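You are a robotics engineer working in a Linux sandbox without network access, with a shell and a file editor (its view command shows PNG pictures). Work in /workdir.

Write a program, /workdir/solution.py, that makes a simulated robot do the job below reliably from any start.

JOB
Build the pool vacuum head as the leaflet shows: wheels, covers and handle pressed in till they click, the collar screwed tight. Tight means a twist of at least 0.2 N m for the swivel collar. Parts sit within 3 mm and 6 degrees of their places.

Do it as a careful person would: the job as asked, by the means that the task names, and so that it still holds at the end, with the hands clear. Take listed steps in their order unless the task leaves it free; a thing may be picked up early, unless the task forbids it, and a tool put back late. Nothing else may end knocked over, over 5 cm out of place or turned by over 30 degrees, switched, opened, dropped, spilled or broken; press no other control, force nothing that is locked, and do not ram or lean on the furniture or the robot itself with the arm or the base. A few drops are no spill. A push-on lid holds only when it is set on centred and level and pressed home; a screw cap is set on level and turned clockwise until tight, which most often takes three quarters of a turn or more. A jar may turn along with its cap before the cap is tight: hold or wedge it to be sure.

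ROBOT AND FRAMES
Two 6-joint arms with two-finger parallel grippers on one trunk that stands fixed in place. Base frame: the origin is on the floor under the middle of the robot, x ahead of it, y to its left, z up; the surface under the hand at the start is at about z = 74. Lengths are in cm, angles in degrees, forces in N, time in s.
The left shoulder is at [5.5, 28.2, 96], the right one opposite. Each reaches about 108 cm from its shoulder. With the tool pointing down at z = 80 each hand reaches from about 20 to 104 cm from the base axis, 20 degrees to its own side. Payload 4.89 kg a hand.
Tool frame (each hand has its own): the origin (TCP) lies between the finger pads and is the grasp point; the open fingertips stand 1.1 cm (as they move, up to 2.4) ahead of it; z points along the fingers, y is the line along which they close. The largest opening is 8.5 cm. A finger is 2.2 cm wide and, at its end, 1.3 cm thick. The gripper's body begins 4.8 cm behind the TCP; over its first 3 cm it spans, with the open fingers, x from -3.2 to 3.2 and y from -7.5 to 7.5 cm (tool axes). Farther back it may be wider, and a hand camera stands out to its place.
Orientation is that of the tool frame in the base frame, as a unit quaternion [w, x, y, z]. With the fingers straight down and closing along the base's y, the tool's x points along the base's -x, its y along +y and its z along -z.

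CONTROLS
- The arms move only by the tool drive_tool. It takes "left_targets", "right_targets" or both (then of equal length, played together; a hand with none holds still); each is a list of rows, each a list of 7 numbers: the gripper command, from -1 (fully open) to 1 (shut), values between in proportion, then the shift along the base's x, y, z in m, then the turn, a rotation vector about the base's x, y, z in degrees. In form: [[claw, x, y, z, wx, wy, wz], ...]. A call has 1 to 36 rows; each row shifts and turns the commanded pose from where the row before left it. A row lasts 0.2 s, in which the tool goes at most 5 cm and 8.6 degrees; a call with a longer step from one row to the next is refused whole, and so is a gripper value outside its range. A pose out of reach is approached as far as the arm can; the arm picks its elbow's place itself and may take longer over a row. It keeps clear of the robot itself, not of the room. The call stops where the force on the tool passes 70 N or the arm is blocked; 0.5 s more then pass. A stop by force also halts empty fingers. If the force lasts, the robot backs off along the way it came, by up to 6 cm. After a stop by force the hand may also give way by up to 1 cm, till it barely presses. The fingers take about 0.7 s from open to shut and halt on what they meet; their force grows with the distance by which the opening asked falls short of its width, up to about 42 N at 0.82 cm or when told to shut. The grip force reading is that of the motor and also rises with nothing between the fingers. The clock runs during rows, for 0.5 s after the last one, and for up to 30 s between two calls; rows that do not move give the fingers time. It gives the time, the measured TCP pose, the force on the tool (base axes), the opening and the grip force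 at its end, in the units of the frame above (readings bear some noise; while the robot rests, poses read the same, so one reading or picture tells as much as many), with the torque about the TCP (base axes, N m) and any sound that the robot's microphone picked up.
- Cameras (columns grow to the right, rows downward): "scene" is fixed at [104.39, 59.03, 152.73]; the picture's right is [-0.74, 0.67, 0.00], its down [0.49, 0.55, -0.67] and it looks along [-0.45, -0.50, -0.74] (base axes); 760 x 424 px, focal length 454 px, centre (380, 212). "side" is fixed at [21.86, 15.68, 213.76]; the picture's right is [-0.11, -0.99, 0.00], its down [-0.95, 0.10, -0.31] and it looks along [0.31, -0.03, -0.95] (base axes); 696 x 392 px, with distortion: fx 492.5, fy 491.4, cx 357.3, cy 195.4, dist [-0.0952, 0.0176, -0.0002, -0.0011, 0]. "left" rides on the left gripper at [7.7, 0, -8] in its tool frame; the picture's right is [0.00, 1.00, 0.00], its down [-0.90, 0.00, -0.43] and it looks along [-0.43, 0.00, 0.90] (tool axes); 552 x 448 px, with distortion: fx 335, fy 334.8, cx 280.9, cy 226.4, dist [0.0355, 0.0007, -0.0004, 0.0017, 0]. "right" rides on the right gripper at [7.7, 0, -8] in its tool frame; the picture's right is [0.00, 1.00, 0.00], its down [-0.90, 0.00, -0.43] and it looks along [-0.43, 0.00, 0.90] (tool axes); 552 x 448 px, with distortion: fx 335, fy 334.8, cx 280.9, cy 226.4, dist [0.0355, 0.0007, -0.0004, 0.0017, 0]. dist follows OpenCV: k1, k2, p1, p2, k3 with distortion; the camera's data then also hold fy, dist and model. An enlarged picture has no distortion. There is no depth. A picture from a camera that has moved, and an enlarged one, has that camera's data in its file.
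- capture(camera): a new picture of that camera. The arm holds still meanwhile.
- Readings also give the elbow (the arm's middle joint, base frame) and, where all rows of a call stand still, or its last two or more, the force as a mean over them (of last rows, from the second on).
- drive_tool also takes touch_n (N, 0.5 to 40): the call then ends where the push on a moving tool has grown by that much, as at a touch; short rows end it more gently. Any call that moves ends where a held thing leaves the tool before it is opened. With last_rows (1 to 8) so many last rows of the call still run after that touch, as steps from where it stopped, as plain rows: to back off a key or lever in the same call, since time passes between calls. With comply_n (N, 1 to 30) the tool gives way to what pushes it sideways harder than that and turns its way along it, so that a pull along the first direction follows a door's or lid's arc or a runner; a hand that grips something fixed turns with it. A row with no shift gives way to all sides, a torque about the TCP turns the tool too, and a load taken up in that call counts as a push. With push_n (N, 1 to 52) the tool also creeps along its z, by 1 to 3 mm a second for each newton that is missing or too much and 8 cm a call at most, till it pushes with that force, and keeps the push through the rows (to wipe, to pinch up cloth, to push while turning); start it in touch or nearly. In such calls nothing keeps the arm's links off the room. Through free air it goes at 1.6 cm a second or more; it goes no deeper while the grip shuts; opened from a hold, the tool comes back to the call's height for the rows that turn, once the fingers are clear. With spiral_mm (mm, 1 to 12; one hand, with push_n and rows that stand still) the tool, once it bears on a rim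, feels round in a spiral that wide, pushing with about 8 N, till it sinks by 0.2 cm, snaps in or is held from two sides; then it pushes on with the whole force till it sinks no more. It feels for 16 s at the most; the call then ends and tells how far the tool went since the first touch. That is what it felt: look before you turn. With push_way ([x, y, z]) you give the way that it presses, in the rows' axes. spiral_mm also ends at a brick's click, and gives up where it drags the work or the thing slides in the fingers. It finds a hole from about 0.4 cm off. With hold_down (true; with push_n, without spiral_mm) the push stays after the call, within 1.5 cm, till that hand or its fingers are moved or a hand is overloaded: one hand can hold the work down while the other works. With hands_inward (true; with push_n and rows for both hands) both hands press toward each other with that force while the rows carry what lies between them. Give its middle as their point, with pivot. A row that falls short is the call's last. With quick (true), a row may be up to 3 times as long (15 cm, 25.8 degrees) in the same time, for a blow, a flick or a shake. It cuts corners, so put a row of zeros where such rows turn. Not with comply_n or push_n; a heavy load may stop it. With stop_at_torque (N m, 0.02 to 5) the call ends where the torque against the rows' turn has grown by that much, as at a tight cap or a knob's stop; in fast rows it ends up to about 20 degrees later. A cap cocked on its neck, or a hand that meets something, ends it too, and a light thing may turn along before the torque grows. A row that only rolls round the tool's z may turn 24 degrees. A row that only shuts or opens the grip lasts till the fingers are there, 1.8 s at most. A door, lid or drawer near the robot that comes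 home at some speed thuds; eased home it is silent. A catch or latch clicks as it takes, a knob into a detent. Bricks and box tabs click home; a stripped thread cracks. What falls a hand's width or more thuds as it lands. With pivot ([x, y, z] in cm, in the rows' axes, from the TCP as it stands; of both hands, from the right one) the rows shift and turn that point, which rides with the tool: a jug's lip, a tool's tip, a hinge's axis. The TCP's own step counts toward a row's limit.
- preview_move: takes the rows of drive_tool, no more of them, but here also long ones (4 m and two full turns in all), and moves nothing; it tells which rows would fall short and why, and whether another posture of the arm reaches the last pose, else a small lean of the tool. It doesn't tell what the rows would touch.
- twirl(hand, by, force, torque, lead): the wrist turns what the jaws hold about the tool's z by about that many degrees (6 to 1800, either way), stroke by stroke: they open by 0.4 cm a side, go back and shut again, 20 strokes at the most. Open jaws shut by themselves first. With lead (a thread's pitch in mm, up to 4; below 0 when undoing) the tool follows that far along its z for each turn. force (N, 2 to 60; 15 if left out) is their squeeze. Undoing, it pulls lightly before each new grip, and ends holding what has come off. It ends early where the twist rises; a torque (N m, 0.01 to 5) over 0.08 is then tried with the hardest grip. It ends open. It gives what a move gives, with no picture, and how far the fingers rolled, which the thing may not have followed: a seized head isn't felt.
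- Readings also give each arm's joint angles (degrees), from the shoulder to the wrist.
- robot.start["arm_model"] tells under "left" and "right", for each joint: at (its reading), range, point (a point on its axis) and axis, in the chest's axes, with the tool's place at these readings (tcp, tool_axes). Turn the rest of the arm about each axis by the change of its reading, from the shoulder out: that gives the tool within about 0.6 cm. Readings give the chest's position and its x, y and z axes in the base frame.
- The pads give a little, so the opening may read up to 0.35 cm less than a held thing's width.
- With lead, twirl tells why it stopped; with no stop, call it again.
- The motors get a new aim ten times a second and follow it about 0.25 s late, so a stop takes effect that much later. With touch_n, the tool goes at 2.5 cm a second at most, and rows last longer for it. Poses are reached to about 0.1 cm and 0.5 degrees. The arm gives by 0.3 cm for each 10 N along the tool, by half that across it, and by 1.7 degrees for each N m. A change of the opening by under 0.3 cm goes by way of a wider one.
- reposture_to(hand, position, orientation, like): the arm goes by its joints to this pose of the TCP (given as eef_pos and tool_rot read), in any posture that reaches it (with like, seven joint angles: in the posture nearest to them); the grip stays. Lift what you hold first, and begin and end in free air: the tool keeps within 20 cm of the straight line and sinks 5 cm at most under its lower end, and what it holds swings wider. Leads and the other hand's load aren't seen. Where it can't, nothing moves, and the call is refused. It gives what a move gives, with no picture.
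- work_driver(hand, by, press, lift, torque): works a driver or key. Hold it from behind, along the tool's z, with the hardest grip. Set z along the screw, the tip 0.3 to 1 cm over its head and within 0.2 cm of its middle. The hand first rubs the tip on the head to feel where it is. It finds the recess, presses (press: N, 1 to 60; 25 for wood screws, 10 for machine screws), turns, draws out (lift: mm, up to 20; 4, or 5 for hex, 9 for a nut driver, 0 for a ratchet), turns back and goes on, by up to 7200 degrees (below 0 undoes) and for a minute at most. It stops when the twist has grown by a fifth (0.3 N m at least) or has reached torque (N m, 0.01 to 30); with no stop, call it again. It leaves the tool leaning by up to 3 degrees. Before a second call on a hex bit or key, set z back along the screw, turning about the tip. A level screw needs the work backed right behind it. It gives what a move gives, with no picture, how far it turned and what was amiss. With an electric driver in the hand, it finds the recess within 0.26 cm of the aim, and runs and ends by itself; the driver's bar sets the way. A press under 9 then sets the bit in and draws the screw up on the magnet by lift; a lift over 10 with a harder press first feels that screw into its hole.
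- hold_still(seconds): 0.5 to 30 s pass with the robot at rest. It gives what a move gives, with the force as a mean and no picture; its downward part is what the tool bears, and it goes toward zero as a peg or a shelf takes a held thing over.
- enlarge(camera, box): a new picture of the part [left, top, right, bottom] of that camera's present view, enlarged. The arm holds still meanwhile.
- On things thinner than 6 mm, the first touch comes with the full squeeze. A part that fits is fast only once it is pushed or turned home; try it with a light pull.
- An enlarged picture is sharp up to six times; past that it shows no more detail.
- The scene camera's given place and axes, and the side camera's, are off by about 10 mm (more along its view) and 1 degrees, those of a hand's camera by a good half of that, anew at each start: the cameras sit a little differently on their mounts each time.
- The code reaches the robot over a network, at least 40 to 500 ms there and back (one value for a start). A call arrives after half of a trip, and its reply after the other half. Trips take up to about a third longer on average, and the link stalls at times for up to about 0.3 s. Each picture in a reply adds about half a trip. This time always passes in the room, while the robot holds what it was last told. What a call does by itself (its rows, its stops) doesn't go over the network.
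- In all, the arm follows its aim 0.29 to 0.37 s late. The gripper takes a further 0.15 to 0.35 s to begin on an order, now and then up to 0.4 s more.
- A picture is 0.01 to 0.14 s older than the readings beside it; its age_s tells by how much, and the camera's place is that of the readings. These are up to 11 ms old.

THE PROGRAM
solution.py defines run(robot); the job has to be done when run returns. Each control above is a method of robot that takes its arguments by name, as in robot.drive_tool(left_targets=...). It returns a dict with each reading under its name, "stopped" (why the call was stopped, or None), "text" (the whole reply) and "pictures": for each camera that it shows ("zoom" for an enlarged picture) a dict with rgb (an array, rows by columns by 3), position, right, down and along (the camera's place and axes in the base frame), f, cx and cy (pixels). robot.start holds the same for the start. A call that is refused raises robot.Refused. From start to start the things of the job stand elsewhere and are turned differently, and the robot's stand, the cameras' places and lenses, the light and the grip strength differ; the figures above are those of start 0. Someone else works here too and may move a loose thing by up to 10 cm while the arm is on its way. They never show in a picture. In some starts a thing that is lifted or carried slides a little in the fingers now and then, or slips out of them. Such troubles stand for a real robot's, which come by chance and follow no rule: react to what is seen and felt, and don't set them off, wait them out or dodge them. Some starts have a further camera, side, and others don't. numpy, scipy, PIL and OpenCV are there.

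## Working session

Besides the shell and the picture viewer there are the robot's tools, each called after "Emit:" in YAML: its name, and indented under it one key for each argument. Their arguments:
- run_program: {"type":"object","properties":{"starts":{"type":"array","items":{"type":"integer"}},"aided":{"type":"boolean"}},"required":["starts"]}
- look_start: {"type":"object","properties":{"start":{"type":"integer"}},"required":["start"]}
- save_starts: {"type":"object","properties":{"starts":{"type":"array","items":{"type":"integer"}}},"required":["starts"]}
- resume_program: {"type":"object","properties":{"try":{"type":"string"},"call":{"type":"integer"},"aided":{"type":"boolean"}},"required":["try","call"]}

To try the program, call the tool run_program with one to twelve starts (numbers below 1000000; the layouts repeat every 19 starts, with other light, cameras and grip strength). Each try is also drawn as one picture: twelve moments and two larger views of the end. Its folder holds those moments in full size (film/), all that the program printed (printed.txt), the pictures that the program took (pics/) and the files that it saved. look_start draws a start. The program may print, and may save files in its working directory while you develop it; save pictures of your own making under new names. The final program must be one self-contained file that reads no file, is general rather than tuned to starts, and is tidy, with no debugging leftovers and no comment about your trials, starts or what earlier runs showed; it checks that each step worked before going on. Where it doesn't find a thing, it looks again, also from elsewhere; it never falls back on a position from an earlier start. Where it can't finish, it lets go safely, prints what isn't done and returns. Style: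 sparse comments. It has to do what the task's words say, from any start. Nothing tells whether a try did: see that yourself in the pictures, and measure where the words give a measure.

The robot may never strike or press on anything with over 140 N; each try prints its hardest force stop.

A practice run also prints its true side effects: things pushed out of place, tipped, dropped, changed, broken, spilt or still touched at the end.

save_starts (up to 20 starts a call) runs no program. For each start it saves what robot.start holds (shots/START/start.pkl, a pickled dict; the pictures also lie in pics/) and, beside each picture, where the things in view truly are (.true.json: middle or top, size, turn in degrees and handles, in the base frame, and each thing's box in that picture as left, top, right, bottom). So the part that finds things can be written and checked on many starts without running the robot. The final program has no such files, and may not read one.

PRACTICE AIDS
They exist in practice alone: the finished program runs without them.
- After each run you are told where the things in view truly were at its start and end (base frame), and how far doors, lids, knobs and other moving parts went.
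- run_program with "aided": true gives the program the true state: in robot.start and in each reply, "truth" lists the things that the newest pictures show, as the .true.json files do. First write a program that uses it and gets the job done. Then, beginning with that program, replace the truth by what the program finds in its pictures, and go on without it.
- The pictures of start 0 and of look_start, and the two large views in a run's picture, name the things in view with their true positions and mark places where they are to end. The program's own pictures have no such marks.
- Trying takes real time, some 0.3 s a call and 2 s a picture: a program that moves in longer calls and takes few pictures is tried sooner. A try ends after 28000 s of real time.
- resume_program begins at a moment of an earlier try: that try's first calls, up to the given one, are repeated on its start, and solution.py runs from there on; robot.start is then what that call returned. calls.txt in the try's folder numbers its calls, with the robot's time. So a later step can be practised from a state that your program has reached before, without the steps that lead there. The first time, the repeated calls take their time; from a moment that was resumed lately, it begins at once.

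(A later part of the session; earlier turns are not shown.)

Emit:
run_program:
  starts: [14,15,16,17,9,6,0,2]
  aided: true

```text
start 14: the program ran to its end; ended at 831 s after 355 calls; force stops 0; side effects: none; picture: runs/014_start14/film.png
truly, at the start (base frame, cm): vacuum plate middle [72.7, -12.9, 75.8], turned -93.0 degrees; steel weight middle [67.1, -35.4, 74.9], turned 127.0 degrees; steel weight middle [87.5, -49.6, 74.9], turned -109.0 degrees; steel weight middle [85.5, -40.4, 74.9], turned -15.0 degrees; steel weight middle [60.8, -13.7, 74.9], turned -92.0 degrees; hose swivel middle [63.1, 10.1, 76.0], turned -164.0 degrees; vacuum wheel middle [93.1, 16.7, 76.0], turned -159.0 degrees; vacuum wheel middle [85.6, 2.1, 76.0], turned 0.0 degrees; vacuum wheel middle [91.1, -16.4, 76.0], turned 58.0 degrees; vacuum wheel middle [90.9, 27.7, 76.0], turned -109.0 degrees; weight cover middle [79.5, -53.6, 75.1], turned 152.0 degrees; weight cover middle [66.7, -47.3, 75.1], turned 37.0 degrees; swivel collar middle [89.3, -28.7, 74.9], turned 92.0 degrees; pole handle middle [92.0, 5.9, 79.9], turned -13.0 degrees; parts holder middle [78.8, 16.0, 74.6], turned -90.0 degrees
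truly, at the end (base frame, cm): vacuum plate middle [73.4, -8.6, 75.8], turned -98.0 degrees; steel weight middle [75.6, -0.5, 76.3], turned -98.0 degrees; steel weight middle [71.2, -16.7, 76.3], turned -98.0 degrees; steel weight middle [73.5, -0.3, 76.3], turned -98.0 degrees; hose swivel middle [76.0, -9.0, 78.5], turned 118.0 degrees; vacuum wheel middle [79.3, 4.7, 76.1], turned -98.0 degrees; vacuum wheel middle [67.5, -21.9, 76.1], turned 82.0 degrees; vacuum wheel middle [75.4, -23.0, 76.1], turned 85.0 degrees; vacuum wheel middle [71.3, 5.8, 76.1], turned -98.0 degrees; weight cover middle [74.5, -0.4, 76.6], turned 172.0 degrees; weight cover middle [72.2, -16.8, 76.6], turned -8.0 degrees; swivel collar middle [75.9, -9.0, 76.7], turned -98.0 degrees; pole handle middle [71.0, -9.1, 76.9], turned -28.0 degrees
weight: the weight does not sit right
swivel: the right hand did not get through: stopped in row 8 (right hand): the
handle: there is no way to take hold of it
handle: there is no way to take hold of it
handle: there is no way to take hold of it
Not done: fitting the handle
calls 356 cpu 86 wall 1311 t 831.0

start 15: the program ran to its end; ended at 867 s after 382 calls; force stops 0; side effects: vac handle on the floor; picture: runs/014_start15/film.png
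truly, at the start (base frame, cm): vacuum plate middle [58.0, -2.0, 75.8], turned -90.0 degrees; steel weight middle [53.0, -33.9, 74.9], turned -157.0 degrees; steel weight middle [52.2, -26.0, 74.9], turned 57.0 degrees; steel weight middle [86.3, -14.1, 74.9], turned 97.0 degrees; steel weight middle [71.0, -10.0, 74.9], turned 132.0 degrees; hose swivel middle [84.5, 23.3, 76.0], turned -170.0 degrees; vacuum wheel middle [82.1, 13.5, 76.0], turned -175.0 degrees; vacuum wheel middle [71.5, 37.4, 76.0], turned 1.0 degrees; vacuum wheel middle [74.0, -2.2, 76.0], turned 136.0 degrees; vacuum wheel middle [46.5, 9.7, 76.0], turned -32.0 degrees; weight cover middle [66.7, -26.5, 75.1], turned -174.0 degrees; weight cover middle [80.4, -23.6, 75.1], turned -42.0 degrees; swivel collar middle [71.8, 14.7, 74.9], turned -32.0 degrees; pole handle middle [51.9, 35.1, 79.9], turned -96.0 degrees; parts holder middle [63.8, 26.0, 74.6], turned -90.0 degrees
truly, at the end (base frame, cm): vacuum plate middle [58.1, -2.0, 75.8], turned -90.0 degrees; steel weight middle [59.3, -10.3, 76.3], turned -89.0 degrees; steel weight middle [59.2, 6.3, 76.3], turned 90.0 degrees; steel weight middle [57.0, -10.3, 76.3], turned 90.0 degrees; steel weight middle [57.0, 6.2, 76.3], turned 90.0 degrees; hose swivel middle [60.7, -2.0, 78.5], turned -171.0 degrees; vacuum wheel middle [54.0, 12.0, 76.1], turned -90.0 degrees; vacuum wheel middle [62.0, 12.0, 76.1], turned 90.0 degrees; vacuum wheel middle [62.2, -16.0, 76.1], turned 90.0 degrees; vacuum wheel middle [54.2, -16.0, 76.1], turned -90.0 degrees; weight cover middle [58.0, 6.3, 76.6], turned -180.0 degrees; weight cover middle [58.1, -10.3, 76.6], turned -90.0 degrees; swivel collar middle [60.7, -2.0, 76.7], turned 146.0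 degrees; pole handle middle [40.0, 12.9, 1.3], turned -74.0 degrees
handle: none is to be seen
handle: none is to be seen
handle: none is to be seen
Not done: fitting the handle
calls 383 cpu 73 wall 1454 t 866.9

start 16: the program ran to its end; ended at 837 s after 351 calls; force stops 0; side effects: none; picture: runs/014_start16/film.png
truly, at the start (base frame, cm): vacuum plate middle [74.2, 10.4, 75.8], turned -89.0 degrees; steel weight middle [61.8, 2.6, 74.9], turned -17.0 degrees; steel weight middle [61.7, -3.5, 74.9], turned -136.0 degrees; steel weight middle [64.0, -25.6, 74.9], turned 139.0 degrees; steel weight middle [76.6, -18.7, 74.9], turned -154.0 degrees; hose swivel middle [93.4, 24.6, 76.0], turned -30.0 degrees; vacuum wheel middle [93.9, 34.2, 76.0], turned -85.0 degrees; vacuum wheel middle [94.6, 44.4, 76.0], turned 35.0 degrees; vacuum wheel middle [88.0, 15.0, 76.0], turned 1.0 degrees; vacuum wheel middle [82.4, 49.5, 76.0], turned 104.0 degrees; weight cover middle [79.2, -28.7, 75.1], turned 138.0 degrees; weight cover middle [84.4, -17.0, 75.1], turned 123.0 degrees; swivel collar middle [91.4, -7.7, 74.9], turned 116.0 degrees; pole handle middle [87.0, 22.0, 79.9], turned -23.0 degrees; parts holder middle [78.8, 36.0, 74.6], turned -90.0 degrees
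truly, at the end (base frame, cm): vacuum plate middle [74.5, 10.4, 75.8], turned -90.0 degrees; steel weight middle [73.4, 18.7, 76.3], turned -90.0 degrees; steel weight middle [75.6, 18.7, 76.3], turned -90.0 degrees; steel weight middle [75.6, 2.0, 76.3], turned 90.0 degrees; steel weight middle [73.4, 2.1, 76.3], turned -90.0 degrees; hose swivel middle [77.1, 10.4, 78.5], turned -23.0 degrees; vacuum wheel middle [70.5, -3.6, 76.1], turned -90.0 degrees; vacuum wheel middle [78.5, 24.4, 76.1], turned -90.0 degrees; vacuum wheel middle [70.5, 24.4, 76.1], turned 90.0 degrees; vacuum wheel middle [78.5, -3.6, 76.1], turned 90.0 degrees; weight cover middle [74.5, 2.1, 76.6], turned 89.0 degrees; weight cover middle [74.5, 18.7, 76.6], turned 0.0 degrees; swivel collar middle [77.1, 10.4, 76.7], turned -60.0 degrees; pole handle middle [69.3, 10.4, 81.3], turned 91.0 degrees
wheel: it is not where it was
The vacuum head is built.
calls 352 cpu 66 wall 1410 t 837.1

start 17: the program ran to its end; ended at 124 s after 58 calls; force stops 0; side effects: none; picture: runs/014_start17/film.png
truly, at the start (base frame, cm): vacuum plate middle [50.6, -3.4, 75.8], turned -88.0 degrees; steel weight middle [46.0, -23.1, 74.9], turned -171.0 degrees; steel weight middle [47.9, -43.1, 74.9], turned 42.0 degrees; steel weight middle [73.0, -35.2, 74.9], turned -92.0 degrees; steel weight middle [64.9, -24.8, 74.9], turned 15.0 degrees; hose swivel middle [76.0, -9.1, 76.0], turned 154.0 degrees; vacuum wheel middle [47.1, 30.0, 76.0], turned -103.0 degrees; vacuum wheel middle [78.9, 14.1, 76.0], turned -64.0 degrees; vacuum wheel middle [64.4, -3.1, 76.0], turned -103.0 degrees; vacuum wheel middle [77.8, 8.0, 76.0], turned -174.0 degrees; weight cover middle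 [45.7, -32.8, 75.1], turned 180.0 degrees; weight cover middle [76.5, -21.7, 75.1], turned -81.0 degrees; swivel collar middle [64.6, -17.2, 74.9], turned 113.0 degrees; pole handle middle [72.8, -0.5, 79.9], turned -58.0 degrees; parts holder middle [58.8, 21.0, 74.6], turned -90.0 degrees
truly, at the end (base frame, cm): vacuum plate middle [50.6, -3.4, 75.8], turned -88.0 degrees; steel weight middle [46.0, -23.1, 74.9], turned -171.0 degrees; steel weight middle [47.9, -43.1, 74.9], turned 42.0 degrees; steel weight middle [73.0, -35.2, 74.9], turned -92.0 degrees; steel weight middle [64.9, -24.8, 74.9], turned 15.0 degrees; hose swivel middle [76.0, -9.1, 76.0], turned 154.0 degrees; vacuum wheel middle [80.9, -18.9, 75.5], turned -14.0 degrees; vacuum wheel middle [78.9, 14.1, 76.0], turned -64.0 degrees; vacuum wheel middle [64.4, -3.1, 76.0], turned -103.0 degrees; vacuum wheel middle [77.8, 8.0, 76.0], turned -174.0 degrees; weight cover middle [45.7, -32.8, 75.1], turned 180.0 degrees; weight cover middle [76.5, -21.7, 75.1], turned -81.0 degrees; swivel collar middle [64.6, -17.2, 74.9], turned 113.0 degrees; pole handle middle [72.8, -0.5, 79.9], turned -58.0 degrees; leaflet middle [93.8, -6.5, 87.3], turned -89.0 degrees; parts holder middle [58.8, 21.0, 74.6], turned -90.0 degrees
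, line 1358, in find_missing
    doubts = scene.find_parts(views, place, 18, True)
  File "solution.py", line 988, in find_parts
    score, part = self.recognise(places[::len(places) // 400 + 1], self.missing(), views, fallen)
                  ~~~~~~~~~~~~~~^^^^^^^^^^^^^^^^^^^^^^^^^^^^^^^^^^^^^^^^^^^^^^^^^^^^^^^^^^^^^^^^^
  File "solution.py", line 959, in recognise
    found.append((likeness(kind.shape, T, views, others), Part(kind, T)))
                  ~~~~~~~~^^^^^^^^^^^^^^^^^^^^^^^^^^^^^^
  File "solution.py", line 821, in likeness
    inside, outside = (np.r_[np.concatenate(flags), 0].mean() for flags in (inside, outside))
    ^^^^^^^^^^^^^^^
  File "solution.py", line 821, in <genexpr>
    inside, outside = (np.r_[np.concatenate(flags), 0].mean() for flags in (inside, outside))
                             ~~~~~~~~~~~~~~^^^^^^^
ValueError: need at least one array to concatenate

calls 59 cpu 28 wall 191 t 124.0

start 9: the program ran to its end; ended at 630 s after 272 calls; force stops 0; side effects: none; picture: runs/014_start9/film.png
truly, at the start (base frame, cm): vacuum plate middle [75.4, 0.9, 75.8], turned -90.0 degrees; steel weight middle [70.6, -48.2, 74.9], turned -101.0 degrees; steel weight middle [80.8, -42.7, 74.9], turned -37.0 degrees; steel weight middle [63.0, -39.8, 74.9], turned 109.0 degrees; steel weight middle [89.6, -28.5, 74.9], turned -17.0 degrees; hose swivel middle [93.9, 6.8, 76.0], turned 165.0 degrees; vacuum wheel middle [65.4, 38.5, 76.0], turned -96.0 degrees; vacuum wheel middle [89.0, 13.8, 76.0], turned 158.0 degrees; vacuum wheel middle [63.0, 16.7, 76.0], turned 126.0 degrees; vacuum wheel middle [91.8, -7.6, 76.0], turned 83.0 degrees; weight cover middle [79.6, -23.3, 75.1], turned 60.0 degrees; weight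 cover middle [98.2, -24.2, 75.1], turned 5.0 degrees; swivel collar middle [69.1, -24.1, 74.9], turned -99.0 degrees; pole handle middle [64.0, 24.1, 79.9], turned -113.0 degrees; parts holder middle [78.8, 26.0, 74.6], turned -90.0 degrees
truly, at the end (base frame, cm): vacuum plate middle [75.6, 1.0, 75.8], turned -91.0 degrees; steel weight middle [76.5, -7.4, 76.3], turned 88.0 degrees; steel weight middle [74.2, -7.3, 76.3], turned -91.0 degrees; steel weight middle [76.9, 9.3, 76.3], turned 90.0 degrees; steel weight middle [74.6, 9.3, 76.3], turned -90.0 degrees; hose swivel middle [93.9, 6.8, 76.0], turned 165.0 degrees; vacuum wheel middle [65.4, 38.5, 76.0], turned -96.0 degrees; vacuum wheel middle [78.5, 1.1, 77.4], turned 30.0 degrees; vacuum wheel middle [63.0, 16.7, 76.0], turned 126.0 degrees; vacuum wheel middle [91.8, -7.6, 76.0], turned 83.0 degrees; weight cover middle [78.4, -2.6, 77.8], turned 81.0 degrees; weight cover middle [75.7, 9.3, 76.6], turned -1.0 degrees; swivel collar middle [69.4, -28.6, 74.9], turned -99.0 degrees; pole handle middle [64.0, 24.1, 79.9], turned -113.0 degrees; leaflet middle [114.0, 0.3, 87.3], turned -87.0 degrees; parts holder middle [78.8, 26.0, 74.6], turned -90.0 degrees
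wheel: there is no way to take hold of it
wheel: there is no way to take hold of it
wheel: there is no way to take hold of it
wheel: there is no way to take hold of it
wheel: there is no way to take hold of it
wheel: there is no way to take hold of it
cover: it is not where it was
cover: the fingers did not close on it
, line 1358, in find_missing
    doubts = scene.find_parts(views, place, 18, True)
  File "solution.py", line 988, in find_parts
    score, part = self.recognise(places[::len(places) // 400 + 1], self.missing(), views, fallen)
                  ~~~~~~~~~~~~~~^^^^^^^^^^^^^^^^^^^^^^^^^^^^^^^^^^^^^^^^^^^^^^^^^^^^^^^^^^^^^^^^^
  File "solution.py", line 959, in recognise
    found.append((likeness(kind.shape, T, views, others), Part(kind, T)))
                  ~~~~~~~~^^^^^^^^^^^^^^^^^^^^^^^^^^^^^^
  File "solution.py", line 821, in likeness
    inside, outside = (np.r_[np.concatenate(flags), 0].mean() for flags in (inside, outside))
    ^^^^^^^^^^^^^^^
  File "solution.py", line 821, in <genexpr>
    inside, outside = (np.r_[np.concatenate(flags), 0].mean() for flags in (inside, outside))
                             ~~~~~~~~~~~~~~^^^^^^^
ValueError: need at least one array to concatenate

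calls 273 cpu 171 wall 839 t 629.7

start 6: the program ran to its end; ended at 1465 s after 689 calls; force stops 0; side effects: vac wheel0 on the floor; picture: runs/014_start6/film.png
truly, at the start (base frame, cm): vacuum plate middle [75.7, -6.7, 75.8], turned -91.0 degrees; steel weight middle [69.7, -34.0, 74.9], turned -50.0 degrees; steel weight middle [93.6, -23.5, 74.9], turned 11.0 degrees; steel weight middle [63.5, -41.5, 74.9], turned 41.0 degrees; steel weight middle [100.9, -35.7, 74.9], turned 134.0 degrees; hose swivel middle [91.7, 5.8, 76.0], turned 153.0 degrees; vacuum wheel middle [62.5, 10.7, 76.0], turned 0.0 degrees; vacuum wheel middle [91.5, 30.9, 75.5], turned 91.0 degrees; vacuum wheel middle [71.8, 34.5, 76.0], turned -178.0 degrees; vacuum wheel middle [75.6, 13.5, 76.0], turned -77.0 degrees; weight cover middle [81.0, -31.9, 75.1], turned 135.0 degrees; weight cover middle [90.4, -33.0, 75.1], turned -178.0 degrees; swivel collar middle [89.9, -3.0, 74.9], turned -90.0 degrees; pole handle middle [77.4, 33.7, 79.9], turned 65.0 degrees; parts holder middle [78.7, 21.0, 74.6], turned -90.0 degrees
truly, at the end (base frame, cm): vacuum plate middle [75.2, -6.6, 75.8], turned -99.0 degrees; steel weight middle [77.7, 1.4, 76.3], turned 80.0 degrees; steel weight middle [72.8, -14.6, 76.3], turned -99.0 degrees; steel weight middle [75.5, 1.8, 76.3], turned 80.0 degrees; steel weight middle [75.0, -15.0, 76.3], turned -100.0 degrees; hose swivel middle [85.7, -1.3, 76.7], turned 165.0 degrees; vacuum wheel middle [50.9, 84.7, 2.0], turned -5.0 degrees; vacuum wheel middle [81.4, 6.6, 76.1], turned 81.0 degrees; vacuum wheel middle [76.9, -21.0, 76.1], turned 81.0 degrees; vacuum wheel middle [69.0, -19.8, 76.1], turned -100.0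 degrees; weight cover middle [76.6, 1.6, 76.6], turned 171.0 degrees; weight cover middle [73.9, -14.8, 76.6], turned 171.0 degrees; swivel collar middle [77.8, -7.0, 76.7], turned 80.0 degrees; pole handle middle [71.1, 9.8, 76.7], turned -25.0 degrees
wheel: none is to be seen
wheel: none is to be seen
wheel: none is to be seen
wheel: none is to be seen
wheel: none is to be seen
weight: the right hand did not get through: stopped in row 8 (right hand): the
swivel: none is to be seen
swivel: none is to be seen
swivel: none is to be seen
collar: the fingers met something on the way down
collar: the fingers met something on the way down
collar: the fingers met something on the way down
collar: the fingers met something on the way down
collar: the fingers met something on the way down
handle: there is no way to take hold of it
handle: there is no way to take hold of it
handle: there is no way to take hold of it
Not done: fitting the wheel, fitting the swivel, fitting the handle
calls 690 cpu 216 wall 2083 t 1465.0

start 0: the program ran to its end; ended at 717 s after 332 calls; force stops 0; side effects: none; picture: runs/014_start0/film.png
truly, at the start (base frame, cm): vacuum plate middle [55.0, 7.2, 75.8], turned -91.0 degrees; steel weight middle [79.5, -6.1, 74.9], turned 128.0 degrees; steel weight middle [71.0, -17.8, 74.9], turned -96.0 degrees; steel weight middle [81.4, -18.5, 74.9], turned 179.0 degrees; steel weight middle [65.9, -15.1, 74.9], turned 20.0 degrees; hose swivel middle [69.8, 22.4, 76.0], turned -139.0 degrees; vacuum wheel middle [77.8, 17.6, 76.0], turned 165.0 degrees; vacuum wheel middle [49.7, 45.7, 76.0], turned 126.0 degrees; vacuum wheel middle [73.0, 2.4, 76.0], turned -178.0 degrees; vacuum wheel middle [86.5, 15.1, 76.0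], turned -36.0 degrees; weight cover middle [61.3, -25.3, 75.1], turned 172.0 degrees; weight cover middle [69.5, -38.5, 75.1], turned -24.0 degrees; swivel collar middle [72.4, 9.7, 74.9], turned -71.0 degrees; pole handle middle [48.9, 29.2, 79.9], turned 121.0 degrees; parts holder middle [63.8, 36.0, 74.6], turned -90.0 degrees
truly, at the end (base frame, cm): vacuum plate middle [55.3, 6.7, 75.8], turned -94.0 degrees; steel weight middle [54.8, 15.1, 76.3], turned 86.0 degrees; steel weight middle [57.0, 14.8, 76.3], turned -94.0 degrees; steel weight middle [55.8, -1.7, 76.3], turned -95.0 degrees; steel weight middle [53.5, -1.4, 76.3], turned 86.0 degrees; hose swivel middle [58.0, 6.5, 78.5], turned -143.0 degrees; vacuum wheel middle [60.4, 20.4, 76.1], turned -96.0 degrees; vacuum wheel middle [50.3, -6.9, 76.1], turned 85.0 degrees; vacuum wheel middle [58.3, -7.5, 76.1], turned -95.0 degrees; vacuum wheel middle [52.4, 21.0, 76.1], turned 86.0 degrees; weight cover middle [55.9, 15.0, 76.6], turned 176.0 degrees; weight cover middle [54.7, -1.6, 76.6], turned -5.0 degrees; swivel collar middle [57.9, 6.5, 76.7], turned 102.0 degrees; pole handle middle [50.1, 7.1, 81.3], turned 85.0 degrees; parts holder middle [63.8, 36.0, 74.6], turned -90.0 degrees
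wheel: it is not where it was
The vacuum head is built.
calls 333 cpu 63 wall 1281 t 716.6

start 2: the program ran to its end; ended at 987 s after 469 calls; force stops 0; side effects: vac handle on the floor; picture: runs/014_start2/film.png
truly, at the start (base frame, cm): vacuum plate middle [73.9, -3.1, 75.8], turned -92.0 degrees; steel weight middle [70.7, -42.5, 74.9], turned 121.0 degrees; steel weight middle [62.3, -25.4, 74.9], turned 28.0 degrees; steel weight middle [87.2, -46.9, 74.9], turned -138.0 degrees; steel weight middle [70.2, -23.5, 74.9], turned -178.0 degrees; hose swivel middle [93.7, 0.4, 76.0], turned 13.0 degrees; vacuum wheel middle [79.9, 37.1, 76.0], turned -107.0 degrees; vacuum wheel middle [60.1, 21.9, 76.0], turned -51.0 degrees; vacuum wheel middle [87.3, -6.5, 76.0], turned 93.0 degrees; vacuum wheel middle [95.5, 12.5, 76.0], turned 16.0 degrees; weight cover middle [80.1, -31.2, 75.1], turned -139.0 degrees; weight cover middle [68.6, -34.9, 75.1], turned 4.0 degrees; swivel collar middle [90.5, -33.7, 74.9], turned 108.0 degrees; pole handle middle [72.2, 32.6, 79.9], turned -124.0 degrees; parts holder middle [78.8, 21.0, 74.6], turned -90.0 degrees
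truly, at the end (base frame, cm): vacuum plate middle [73.5, -2.9, 75.8], turned -95.0 degrees; steel weight middle [71.6, -11.1, 76.3], turned 85.0 degrees; steel weight middle [73.0, 5.4, 76.3], turned -94.0 degrees; steel weight middle [75.2, 5.3, 76.3], turned -95.0 degrees; steel weight middle [73.8, -11.3, 76.3], turned -95.0 degrees; hose swivel middle [88.6, -44.9, 76.0], turned 9.0 degrees; vacuum wheel middle [68.3, -16.5, 76.1], turned -95.0 degrees; vacuum wheel middle [70.7, 11.4, 76.1], turned -95.0 degrees; vacuum wheel middle [76.2, -17.2, 76.1], turned 85.0 degrees; vacuum wheel middle [78.7, 10.7, 76.1], turned 85.0 degrees; weight cover middle [74.2, 5.3, 76.6], turned 175.0 degrees; weight cover middle [72.7, -11.2, 76.6], turned -5.0 degrees; swivel collar middle [76.0, -3.2, 76.7], turned -76.0 degrees; pole handle middle [44.7, 11.9, 1.3], turned -53.0 degrees
swivel: it is not where it was
handle: none is to be seen
handle: none is to be seen
handle: none is to be seen
Not done: fitting the swivel, fitting the handle
calls 470 cpu 97 wall 1360 t 987.1
```

```bash
cd /workdir; wc -l src/*; cat tmp/build.sh; cat src/a_geometry.py src/b_parts.py
```

```text
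  216 src/a_geometry.py
  142 src/b_parts.py
  246 src/c_vision.py
  188 src/d_arm.py
  203 src/e_scene.py
  202 src/f_plan.py
  527 src/g_job.py
 1724 total
#!/bin/bash
cd /workdir
if [ "$1" = final ]; then cat src/[a-g]_*.py | grep -v '^ *DEBUG(' > solution.py; else cat src/[a-g]_*.py tmp/dev.py $@ > solution.py; fi
python3 -m py_compile solution.py && wc -l solution.py; rm -rf __pycache__
"""Builds the pool vacuum head: wheels, weights, covers, swivel, collar, handle.

Lengths are in cm and angles in degrees; poses are 4 x 4 matrices in the base frame.
"""
import copy
import functools
import itertools
from collections import Counter, namedtuple

import cv2
import numpy as np
from scipy.spatial import cKDTree
from scipy.spatial.transform import Rotation

EX, EY, EZ = np.eye(3)


# ---------------------------------------------------------------- geometry

def turn(axis, angle):
    return cv2.Rodrigues(np.radians(angle) * np.asarray(axis, float))[0]


def turn_vector(R):
    return np.degrees(Rotation.from_matrix(R).as_rotvec())


def angle_between(a, b):
    return np.degrees(np.arccos(np.clip(unit(a) @ unit(b), -1, 1)))


def unit(v):
    return v / np.sqrt(np.einsum('...i,...i', v, v) + 1e-24)[..., None]


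def pose(at=(0, 0, 0), R=None):
    T = np.eye(4)
    T[:3, 3] = at
    if R is not None:
        T[:3, :3] = R
    return T


def inverse(T):
    return pose(-T[:3, :3].T @ T[:3, 3], T[:3, :3].T)


def apply(T, points):
    return (points.reshape(-1, 3) @ T[:3, :3].T.copy() + T[:3, 3]).reshape(points.shape)


def shifted(T, by):
    return pose(T[:3, 3] + by, T[:3, :3])


def turned(T, R, about=None):
    about = T[:3, 3] if about is None else about
    return pose(about + R @ (T[:3, 3] - about), R @ T[:3, :3])


def twisted(T, twist):
    return pose(T[:3, 3] + twist[:3], cv2.Rodrigues(twist[3:])[0] @ T[:3, :3])


def aligning(a, b):
    """The least turn that takes direction a to direction b."""
    axis = np.cross(a, b)
    if np.linalg.norm(axis) < 1e-9:
        axis = np.cross(a, EX if abs(a[0]) < 0.9 else EY)
    return turn(unit(axis), angle_between(a, b))


def yaw_of(T):
    return np.degrees(np.arctan2(T[1, 0], T[0, 0]))


def apart(A, B):
    return np.linalg.norm(A[:3, 3] - B[:3, 3])


def lattice(spans, step):
    axes = [step * np.arange(-round(span / step), round(span / step) + 1) for span in spans]
    return np.stack(np.meshgrid(*axes, indexing='ij'), -1).reshape(-1, 3)


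class Solid:
    """A box, or a cylinder about its own z, with optional holes."""

    def __init__(self, half, at=(0, 0, 0), R=None, holes=()):
        self.round = len(half) == 2
        self.half = np.array([half[0], *half] if self.round else half, float)
        self.T = pose(at, R)
        self.back = inverse(self.T)
        self.holes = holes

    def span(self, starts, end):
        a = self.back[:3, :3] @ starts.T + self.back[:3, 3:]
        d = apply(self.back, end)[:, None] - a + 1e-9
        half = self.half[:, None]
        t0, t1 = (-half - a) / d, (half - a) / d
        low, high = np.minimum(t0, t1).max(0), np.maximum(t0, t1).min(0)
        if self.round:
            dd = d[0] ** 2 + d[1] ** 2
            mid = -(a[0] * d[0] + a[1] * d[1]) / dd
            reach = np.sqrt(np.maximum(mid ** 2 - (a[0] ** 2 + a[1] ** 2 - half[0] ** 2) / dd, 0))
            low, high = np.maximum(low, mid - reach), np.minimum(high, mid + reach)
        return np.maximum(low, 0), np.minimum(high, 1)

    def crossing(self, starts, end):
        """The share of each line from starts to end that runs through the solid."""
        low, high = self.span(starts, end)
        share = np.maximum(high - low, 0)
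        for hole in self.holes:
            a, b = hole.span(starts, end)
            share -= np.maximum(np.minimum(high, b) - np.maximum(low, a), 0)
        return share

    def distance(self, points):
        q = np.abs(self.back[:3, :3] @ points.T + self.back[:3, 3:])
        q = np.array([np.hypot(q[0], q[1]), q[2]]) - self.half[1:, None] if self.round else q - self.half[:, None]
        d = np.sqrt((np.maximum(q, 0) ** 2).sum(0)) + np.minimum(q.max(0), 0)
        for hole in self.holes:
            d = np.maximum(d, -hole.distance(points))
        return d

    def skin(self, step):
        """Points on the outer surface."""
        x, y, z = (np.linspace(-h, h, int(2 * h / step) + 2) for h in self.half)
        points = np.stack(np.meshgrid(x, y, z), -1).reshape(-1, 3)
        points = points[(np.abs(points) > self.half - 1e-6).any(1)]
        if self.round:
            flat = points[:, :2]
            flat *= np.abs(flat).max(1, keepdims=True) / (np.linalg.norm(flat, axis=1, keepdims=True) + 1e-9)
        return apply(self.T, points)


def line(a, b, step=0.2):
    a, b = np.array(a, float), np.array(b, float)
    n = max(int(np.linalg.norm(b - a) / step), 1)
    t = (np.arange(n)[:, None] + 0.5) / n
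    return np.concatenate([a + t * (b - a), 0 * t + unit(b - a)], 1)


def ring(radius, at, R=np.eye(3), step=0.2):
    t = np.linspace(0, 2 * np.pi, int(2 * np.pi * radius / step), endpoint=False)
    c, s, o = np.cos(t), np.sin(t), 0 * t
    return np.hstack([radius * np.stack([c, s, o], 1) @ R.T + at, np.stack([-s, c, o], 1) @ R.T])


def rectangle(hx, hy, at, corner=0.1, step=0.2):
    sides = [line((corner - hx, s * hy, 0), (hx - corner, s * hy, 0), step) for s in (-1, 1)]
    sides += [line((s * hx, corner - hy, 0), (s * hx, hy - corner, 0), step) for s in (-1, 1)]
    return np.vstack(sides) + [*at, 0, 0, 0]


def box_edges(hx, hy, hz, at=(0, 0, 0)):
    posts = [line((x, y, 0.1 - hz), (x, y, hz - 0.1)) for x in (-hx, hx) for y in (-hy, hy)]
    return np.vstack(posts + [rectangle(hx, hy, (0, 0, z)) for z in (-hz, hz)]) + [*at, 0, 0, 0]


def hidden(points, eye, things):
    """Which of the points lie behind one of the things, given as (shape, pose)."""
    flags = np.zeros(len(points), bool)
    for shape, T in things:
        flags |= shape.hides(apply(inverse(T), points), apply(inverse(T), eye))
    return flags


class Shape:
    """Solids, with the edges that show on them (rows of point and direction) and, if it is round, its axis."""

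    def __init__(self, solids, edges=(), barrels=(), axis=np.zeros(3), step=0.8):
        self.solids, self.axis, self.riders = solids, axis, ()
        self.edges = np.vstack([np.zeros((0, 6)), *edges])
        self.barrels = barrels
        self.skins = [solid.skin(step) for solid in solids]
        self.skin = np.vstack(self.skins)
        self.radius = np.linalg.norm(self.skin, axis=1).max()
        self.bounds = self.skin.min(0), self.skin.max(0)

    def carrying(self, riders):
        """The same shape with others, given as (shape, pose in its frame), that hide some of its edges."""
        loaded = copy.copy(self)
        loaded.riders = riders
        return loaded

    def hides(self, points, eye):
        share = np.max([s.crossing(points, eye) for s in self.solids], 0)
        return (share * np.linalg.norm(points - eye, axis=1) > 0.2) | hidden(points, eye, self.riders)

    def distance(self, points):
        return np.min([s.distance(points) for s in self.solids], 0)

    def lowest(self, T):
        return (T[..., 2, :3] @ self.skin.T).min(-1) + T[..., 2, 3]

    def room(self, T, obstacles):
        """The least gap, up to 2, to obstacles given as rows of point and padding."""
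        points, pads = apply(inverse(T), obstacles[:, :3]), obstacles[:, 3]
        near = np.maximum(self.bounds[0] - points, points - self.bounds[1]).T.max(0) < pads + 2
        return (self.distance(points[near]) - pads[near]).min(initial=2)

    def outline(self, eye):
        """The edges seen from eye, with the flanks of the round parts."""
        edges = [self.edges]
        for barrel in self.barrels:
            r, _, h = barrel.half
            x, y, _ = apply(barrel.back, eye)
            if np.hypot(x, y) > 1.5 * r:
                for side in (-1, 1):
                    t = np.arctan2(y, x) + side * np.arccos(r / np.hypot(x, y))
                    ends = apply(barrel.T, np.array([[r * np.cos(t), r * np.sin(t), z] for z in (-h, h)]))
                    edges.append(line(*ends))
        edges = np.vstack(edges)
        along_sight = np.abs((unit(edges[:, :3] - eye) * edges[:, 3:]).sum(1))
        return edges[(along_sight < 0.95) & ~self.hides(edges[:, :3], eye)]


# ---------------------------------------------------------------- the kit

PLATE_HEIGHT = 1.4
SLOTS = [(x, y) for x in (-14, 14) for y in (-4, 4)]
BAYS = (-8.3, 8.3)
BOSS, FORK = (0, 2.6), (0, -5.2)
COLLAR_SET_ON, COLLAR_TIGHT = 1.85, 1.3
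ALONG_X, ALONG_Y = turn(EY, 90), turn(EX, 90)


def plate_shape():
    """Origin in the middle of the top face, x along its length, y toward the boss."""
    holes = [Solid((0.873, 2.163, 2), (x, y, 0)) for x, y in SLOTS] + [Solid((1.54, 3), (*BOSS, 0))]
    solids = [Solid((16.48, 7.57, 0.235), (0, 0, -0.235), holes=holes),
              Solid((2.49, 0.85), (*BOSS, 0.85), holes=[holes[-1], Solid((2.11, 1), (*BOSS, 2.15))])]
    edges = [rectangle(16.48, 7.57, (0, 0, z), 1.2, 0.4) for z in (0, -0.47)]
    edges += [rectangle(0.873, 2.163, (x, y, 0)) for x, y in SLOTS]
    edges += [ring(r, (*BOSS, z)) for r, z in ((2.43, 1.7), (2.233, 1.7), (2.11, 1.15), (1.54, 1.15), (2.49, 0))]
    for x, y, z in [(*slot, 1.455) for slot in SLOTS] + [(*FORK, 2.22)]:
        for side in (x - 1.12, x + 1.12):
            solids += [Solid((0.28, 1.4, 0.35), (side, y, 0.35)), Solid((0.28, 1.0, z / 2), (side, y, z / 2))]
            edges += [rectangle(0.245, 0.162, (side, y + s, z), 0.03, 0.1) for s in (-0.827, 0.827)]
    for x in BAYS:
        solids.append(Solid((2.375, 2.375, 0.23), (x, 0, 0.23), holes=[Solid((2.087, 2.087, 1), (x, 0, 0))]))
        edges += [rectangle(2.375, 2.375, (x, 0, 0)), rectangle(2.087, 2.087, (x, 0, 0), 0.3)]
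    return Shape(solids, edges)


def wheel_shape():
    tyre, axle = Solid((2.0, 0.55), R=ALONG_X), Solid((0.3, 1.58), R=ALONG_X)
    rim = Solid((1.846, 0.704), R=ALONG_X, holes=[Solid((1.6, 1), R=ALONG_X)])
    rings = ((2.0, 0.55, 0.2), (1.846, 0.704, 0.2), (1.6, 0.704, 0.2), (0.3, 1.58, 0.1))
    edges = [ring(r, (s * x, 0, 0), ALONG_X, step) for r, x, step in rings for s in (-1, 1)]
    return Shape([tyre, rim, axle], edges, [tyre, axle], EX)


def weight_shape():
    return Shape([Solid((2.0, 0.9, 0.9))], [box_edges(1.98, 0.878, 0.878)])


def cover_shape():
    shell = Solid((2.8, 2.8, 1.15), holes=[Solid((2.45, 2.45, 1.15), (0, 0, -0.35))])
    return Shape([shell], [box_edges(2.775, 2.775, 1.125), rectangle(2.45, 2.45, (0, 0, -1.15))])


def swivel_shape():
    bore = [Solid((1.546, 3))]
    tube, flange = Solid((1.85, 2.0), holes=bore), Solid((2.05, 0.245), (0, 0, -1.755), holes=bore)
    rings = ((1.76, 2), (1.546, 2), (1.546, -2), (2.05, -2), (2.05, -1.51), (1.85, -1.51))
    return Shape([tube, flange], [ring(r, (0, 0, z)) for r, z in rings], [tube, flange], EZ)


def collar_shape():
    body = Solid((2.87, 0.91), holes=[Solid((1.91, 2)), Solid((2.55, 0.91), (0, 0, -0.35))])
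    rings = ((2.87, 0.91), (1.91, 0.91), (1.91, 0.56), (2.87, -0.91), (2.55, -0.91))
    return Shape([body], [ring(r, (0, 0, z)) for r, z in rings], [body], EZ)


def handle_shape():
    shaft, lug = Solid((1.35, 4.1), (0, 0, 1.8)), Solid((0.68, 1.06, 1.8), (0, 0, -4.1))
    pin, buttons = Solid((0.27, 1.56), (0, 0, -4.5), ALONG_X), Solid((0.33, 1.52), (0, 0, 3.98), ALONG_Y)
    edges = [rectangle(0.68, 1.06, (0, 0, -5.9)), ring(1.22, (0, 0, 5.9))]
    for s in (-1, 1):
        edges += [line((s * 0.68, y, -5.8), (s * 0.68, y, -2.9)) for y in (-1.06, 1.06)]
        edges += [ring(0.27, (s * 1.56, 0, -4.5), ALONG_X, 0.1), ring(0.33, (0, s * 1.52, 3.98), ALONG_Y, 0.1)]
    return Shape([shaft, lug, pin, buttons], edges, [shaft, pin, buttons])


def leaflet_shape():
    """Origin in the middle of the foot of the board, which leans back along x."""
    R = turn(EY, 30)
    edges = [line((0, -21, 0.1), (0, 21, 0.1), 0.6)]
    edges += [line((0, y, 0), end + [0, y, 0], 0.6) for y in (-21, 21) for end in (34 * R[:, 2], 20 * EX)]
    return Shape([Solid((0.15, 21, 17.3), R @ [0.15, 0, 17.3], R), Solid((10, 21, 0.1), (10, 0, 0.1))], edges, step=1.5)


def leaflet_marks():
    board = np.array([(0.58 * z, y, z) for z in (1, 4, 8) for y in np.linspace(-19, 19, 11)])
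    around = np.array([(x, y, 0) for x in (-1.2, -2.5) for y in np.linspace(-19, 19, 11)]
                      + [(0.58 * z, y, z) for z in (1, 4, 8) for y in (-24, -22.5, 22.5, 24)])
    return [('white', 0.5, board), ('table', -0.5, board), ('table', 0.5, around), ('grey', -0.5, around)]


def slab_marks(colour, hx, hy, z):
    inside = np.vstack([rectangle(hx - d, hy - d, (0, 0, z), step=1.5) for d in (0.6, 2)])
    around = np.vstack([rectangle(hx + d, hy + d, (0, 0, z), step=1.5) for d in (1, 2)])
    return [(colour, 1, inside[:, :3]), (colour, -1, around[:, :3])]


def turns(axis, count):
    return [turn(axis, 360 * k / count) for k in range(count)]


class Kind:
    """A sort of part, with its origin in its middle and its axes as it sits on the plate.

    seats: its places on the plate; rise: how far above a seat it first can touch;
    likes: the turns that map it onto itself; rests: how it can lie other than upright;
    grips: (point, closing direction, width, cost); lean: how far the tool may lean when it is fitted.
    """

    def __init__(self, name, shape, seats, rise, likes, rests, grips, lean=25, clicks=False):
        self.name, self.shape, self.rise, self.grips, self.lean, self.clicks = name, shape, rise, grips, lean, clicks
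        self.seats = [pose(at) for at in seats]
        self.likes = np.array([pose(R=R) for R in likes])
        self.rests = [pose(-shape.lowest(pose(R=R)) * EZ, R) for R in [np.eye(3), *rests]]
        self.headings = [self.turned_about(rest) for rest in self.rests]

    def turned_about(self, rest):
        """The rest turned about the vertical, leaving out turns that look alike."""
        found = []
        for yaw in range(0, 360, 15):
            T = turned(rest, turn(EZ, yaw))
            if not any(np.abs(other @ self.likes - T).max((1, 2)).min() < 0.02 for other in found):
                found.append(T)
        return found


PLATE, PLATE_MARKS = plate_shape(), slab_marks('blue', 16.5, 7.6, 0)
LEAFLET, LEAFLET_MARKS = leaflet_shape(), leaflet_marks()
HOLDER = Shape([Solid((5.5, 10.75, 0.65), (0, 0, 0.65))], [box_edges(5.5, 10.75, 0.65, (0, 0, 0.65))])
HOLDER_MARKS = slab_marks('wood', 5.5, 10.75, 1.3)
TIPPED = [turn(EY, 90), turn(EY, 180)]
WHEEL = Kind('wheel', wheel_shape(), [(x, y, 0.7) for x, y in SLOTS], 2.75,
             [a @ b for a in turns(EZ, 2) for b in turns(EX, 30)], [turn(EY, 32), turn(EY, 61)],
             [((0, 0, 0), EY, 3.95, 0), ((0, 0, 0), EX, 3.15, 20)], clicks=True)
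WEIGHT = Kind('weight', weight_shape(), [(x, y, 0.9) for x in BAYS for y in (1.1, -1.1)], 1.8,
              [a @ b for a in turns(EZ, 2) for b in turns(EX, 4)], TIPPED[:1],
              [((0, 0.3, 0), EX, 4.0, 0), ((0, 0, 0), EY, 1.8, 20)])
COVER = Kind('cover', cover_shape(), [(x, 0, 1.15) for x in BAYS], 1.8, turns(EZ, 4), TIPPED,
             [((0, 0, z), EY, 5.6, 30 * abs(z)) for z in (0, 0.6, -0.6)], clicks=True)
SWIVEL = Kind('swivel', swivel_shape(), [(*BOSS, 3.15)], 0.6, turns(EZ, 24), [turn(EY, 87), turn(EY, 180)],
              [((0, 0, 0.3), EY, 3.7, 0)])
COLLAR = Kind('collar', collar_shape(), [(*BOSS, COLLAR_SET_ON)], 4.2, turns(EZ, 24), TIPPED,
              [((0, 0, z), EY, 5.85, 30 * abs(z)) for z in (0, 0.6, -0.6)])
HANDLE = Kind('handle', handle_shape(), [(*FORK, 5.9)], 2.25, turns(EZ, 2),
              [turn(EY, 90) @ turn(EZ, a) for a in (45, 135, 0, 90)],
              [((0, 0, 2.4), EX, 2.7, 0)] + [((0, 0, 0.6), R @ EX, 2.7, 10) for R in turns(EZ, 24)[:12]],
              lean=65, clicks=True)
KINDS = (WHEEL, WEIGHT, COVER, SWIVEL, COLLAR, HANDLE)
```

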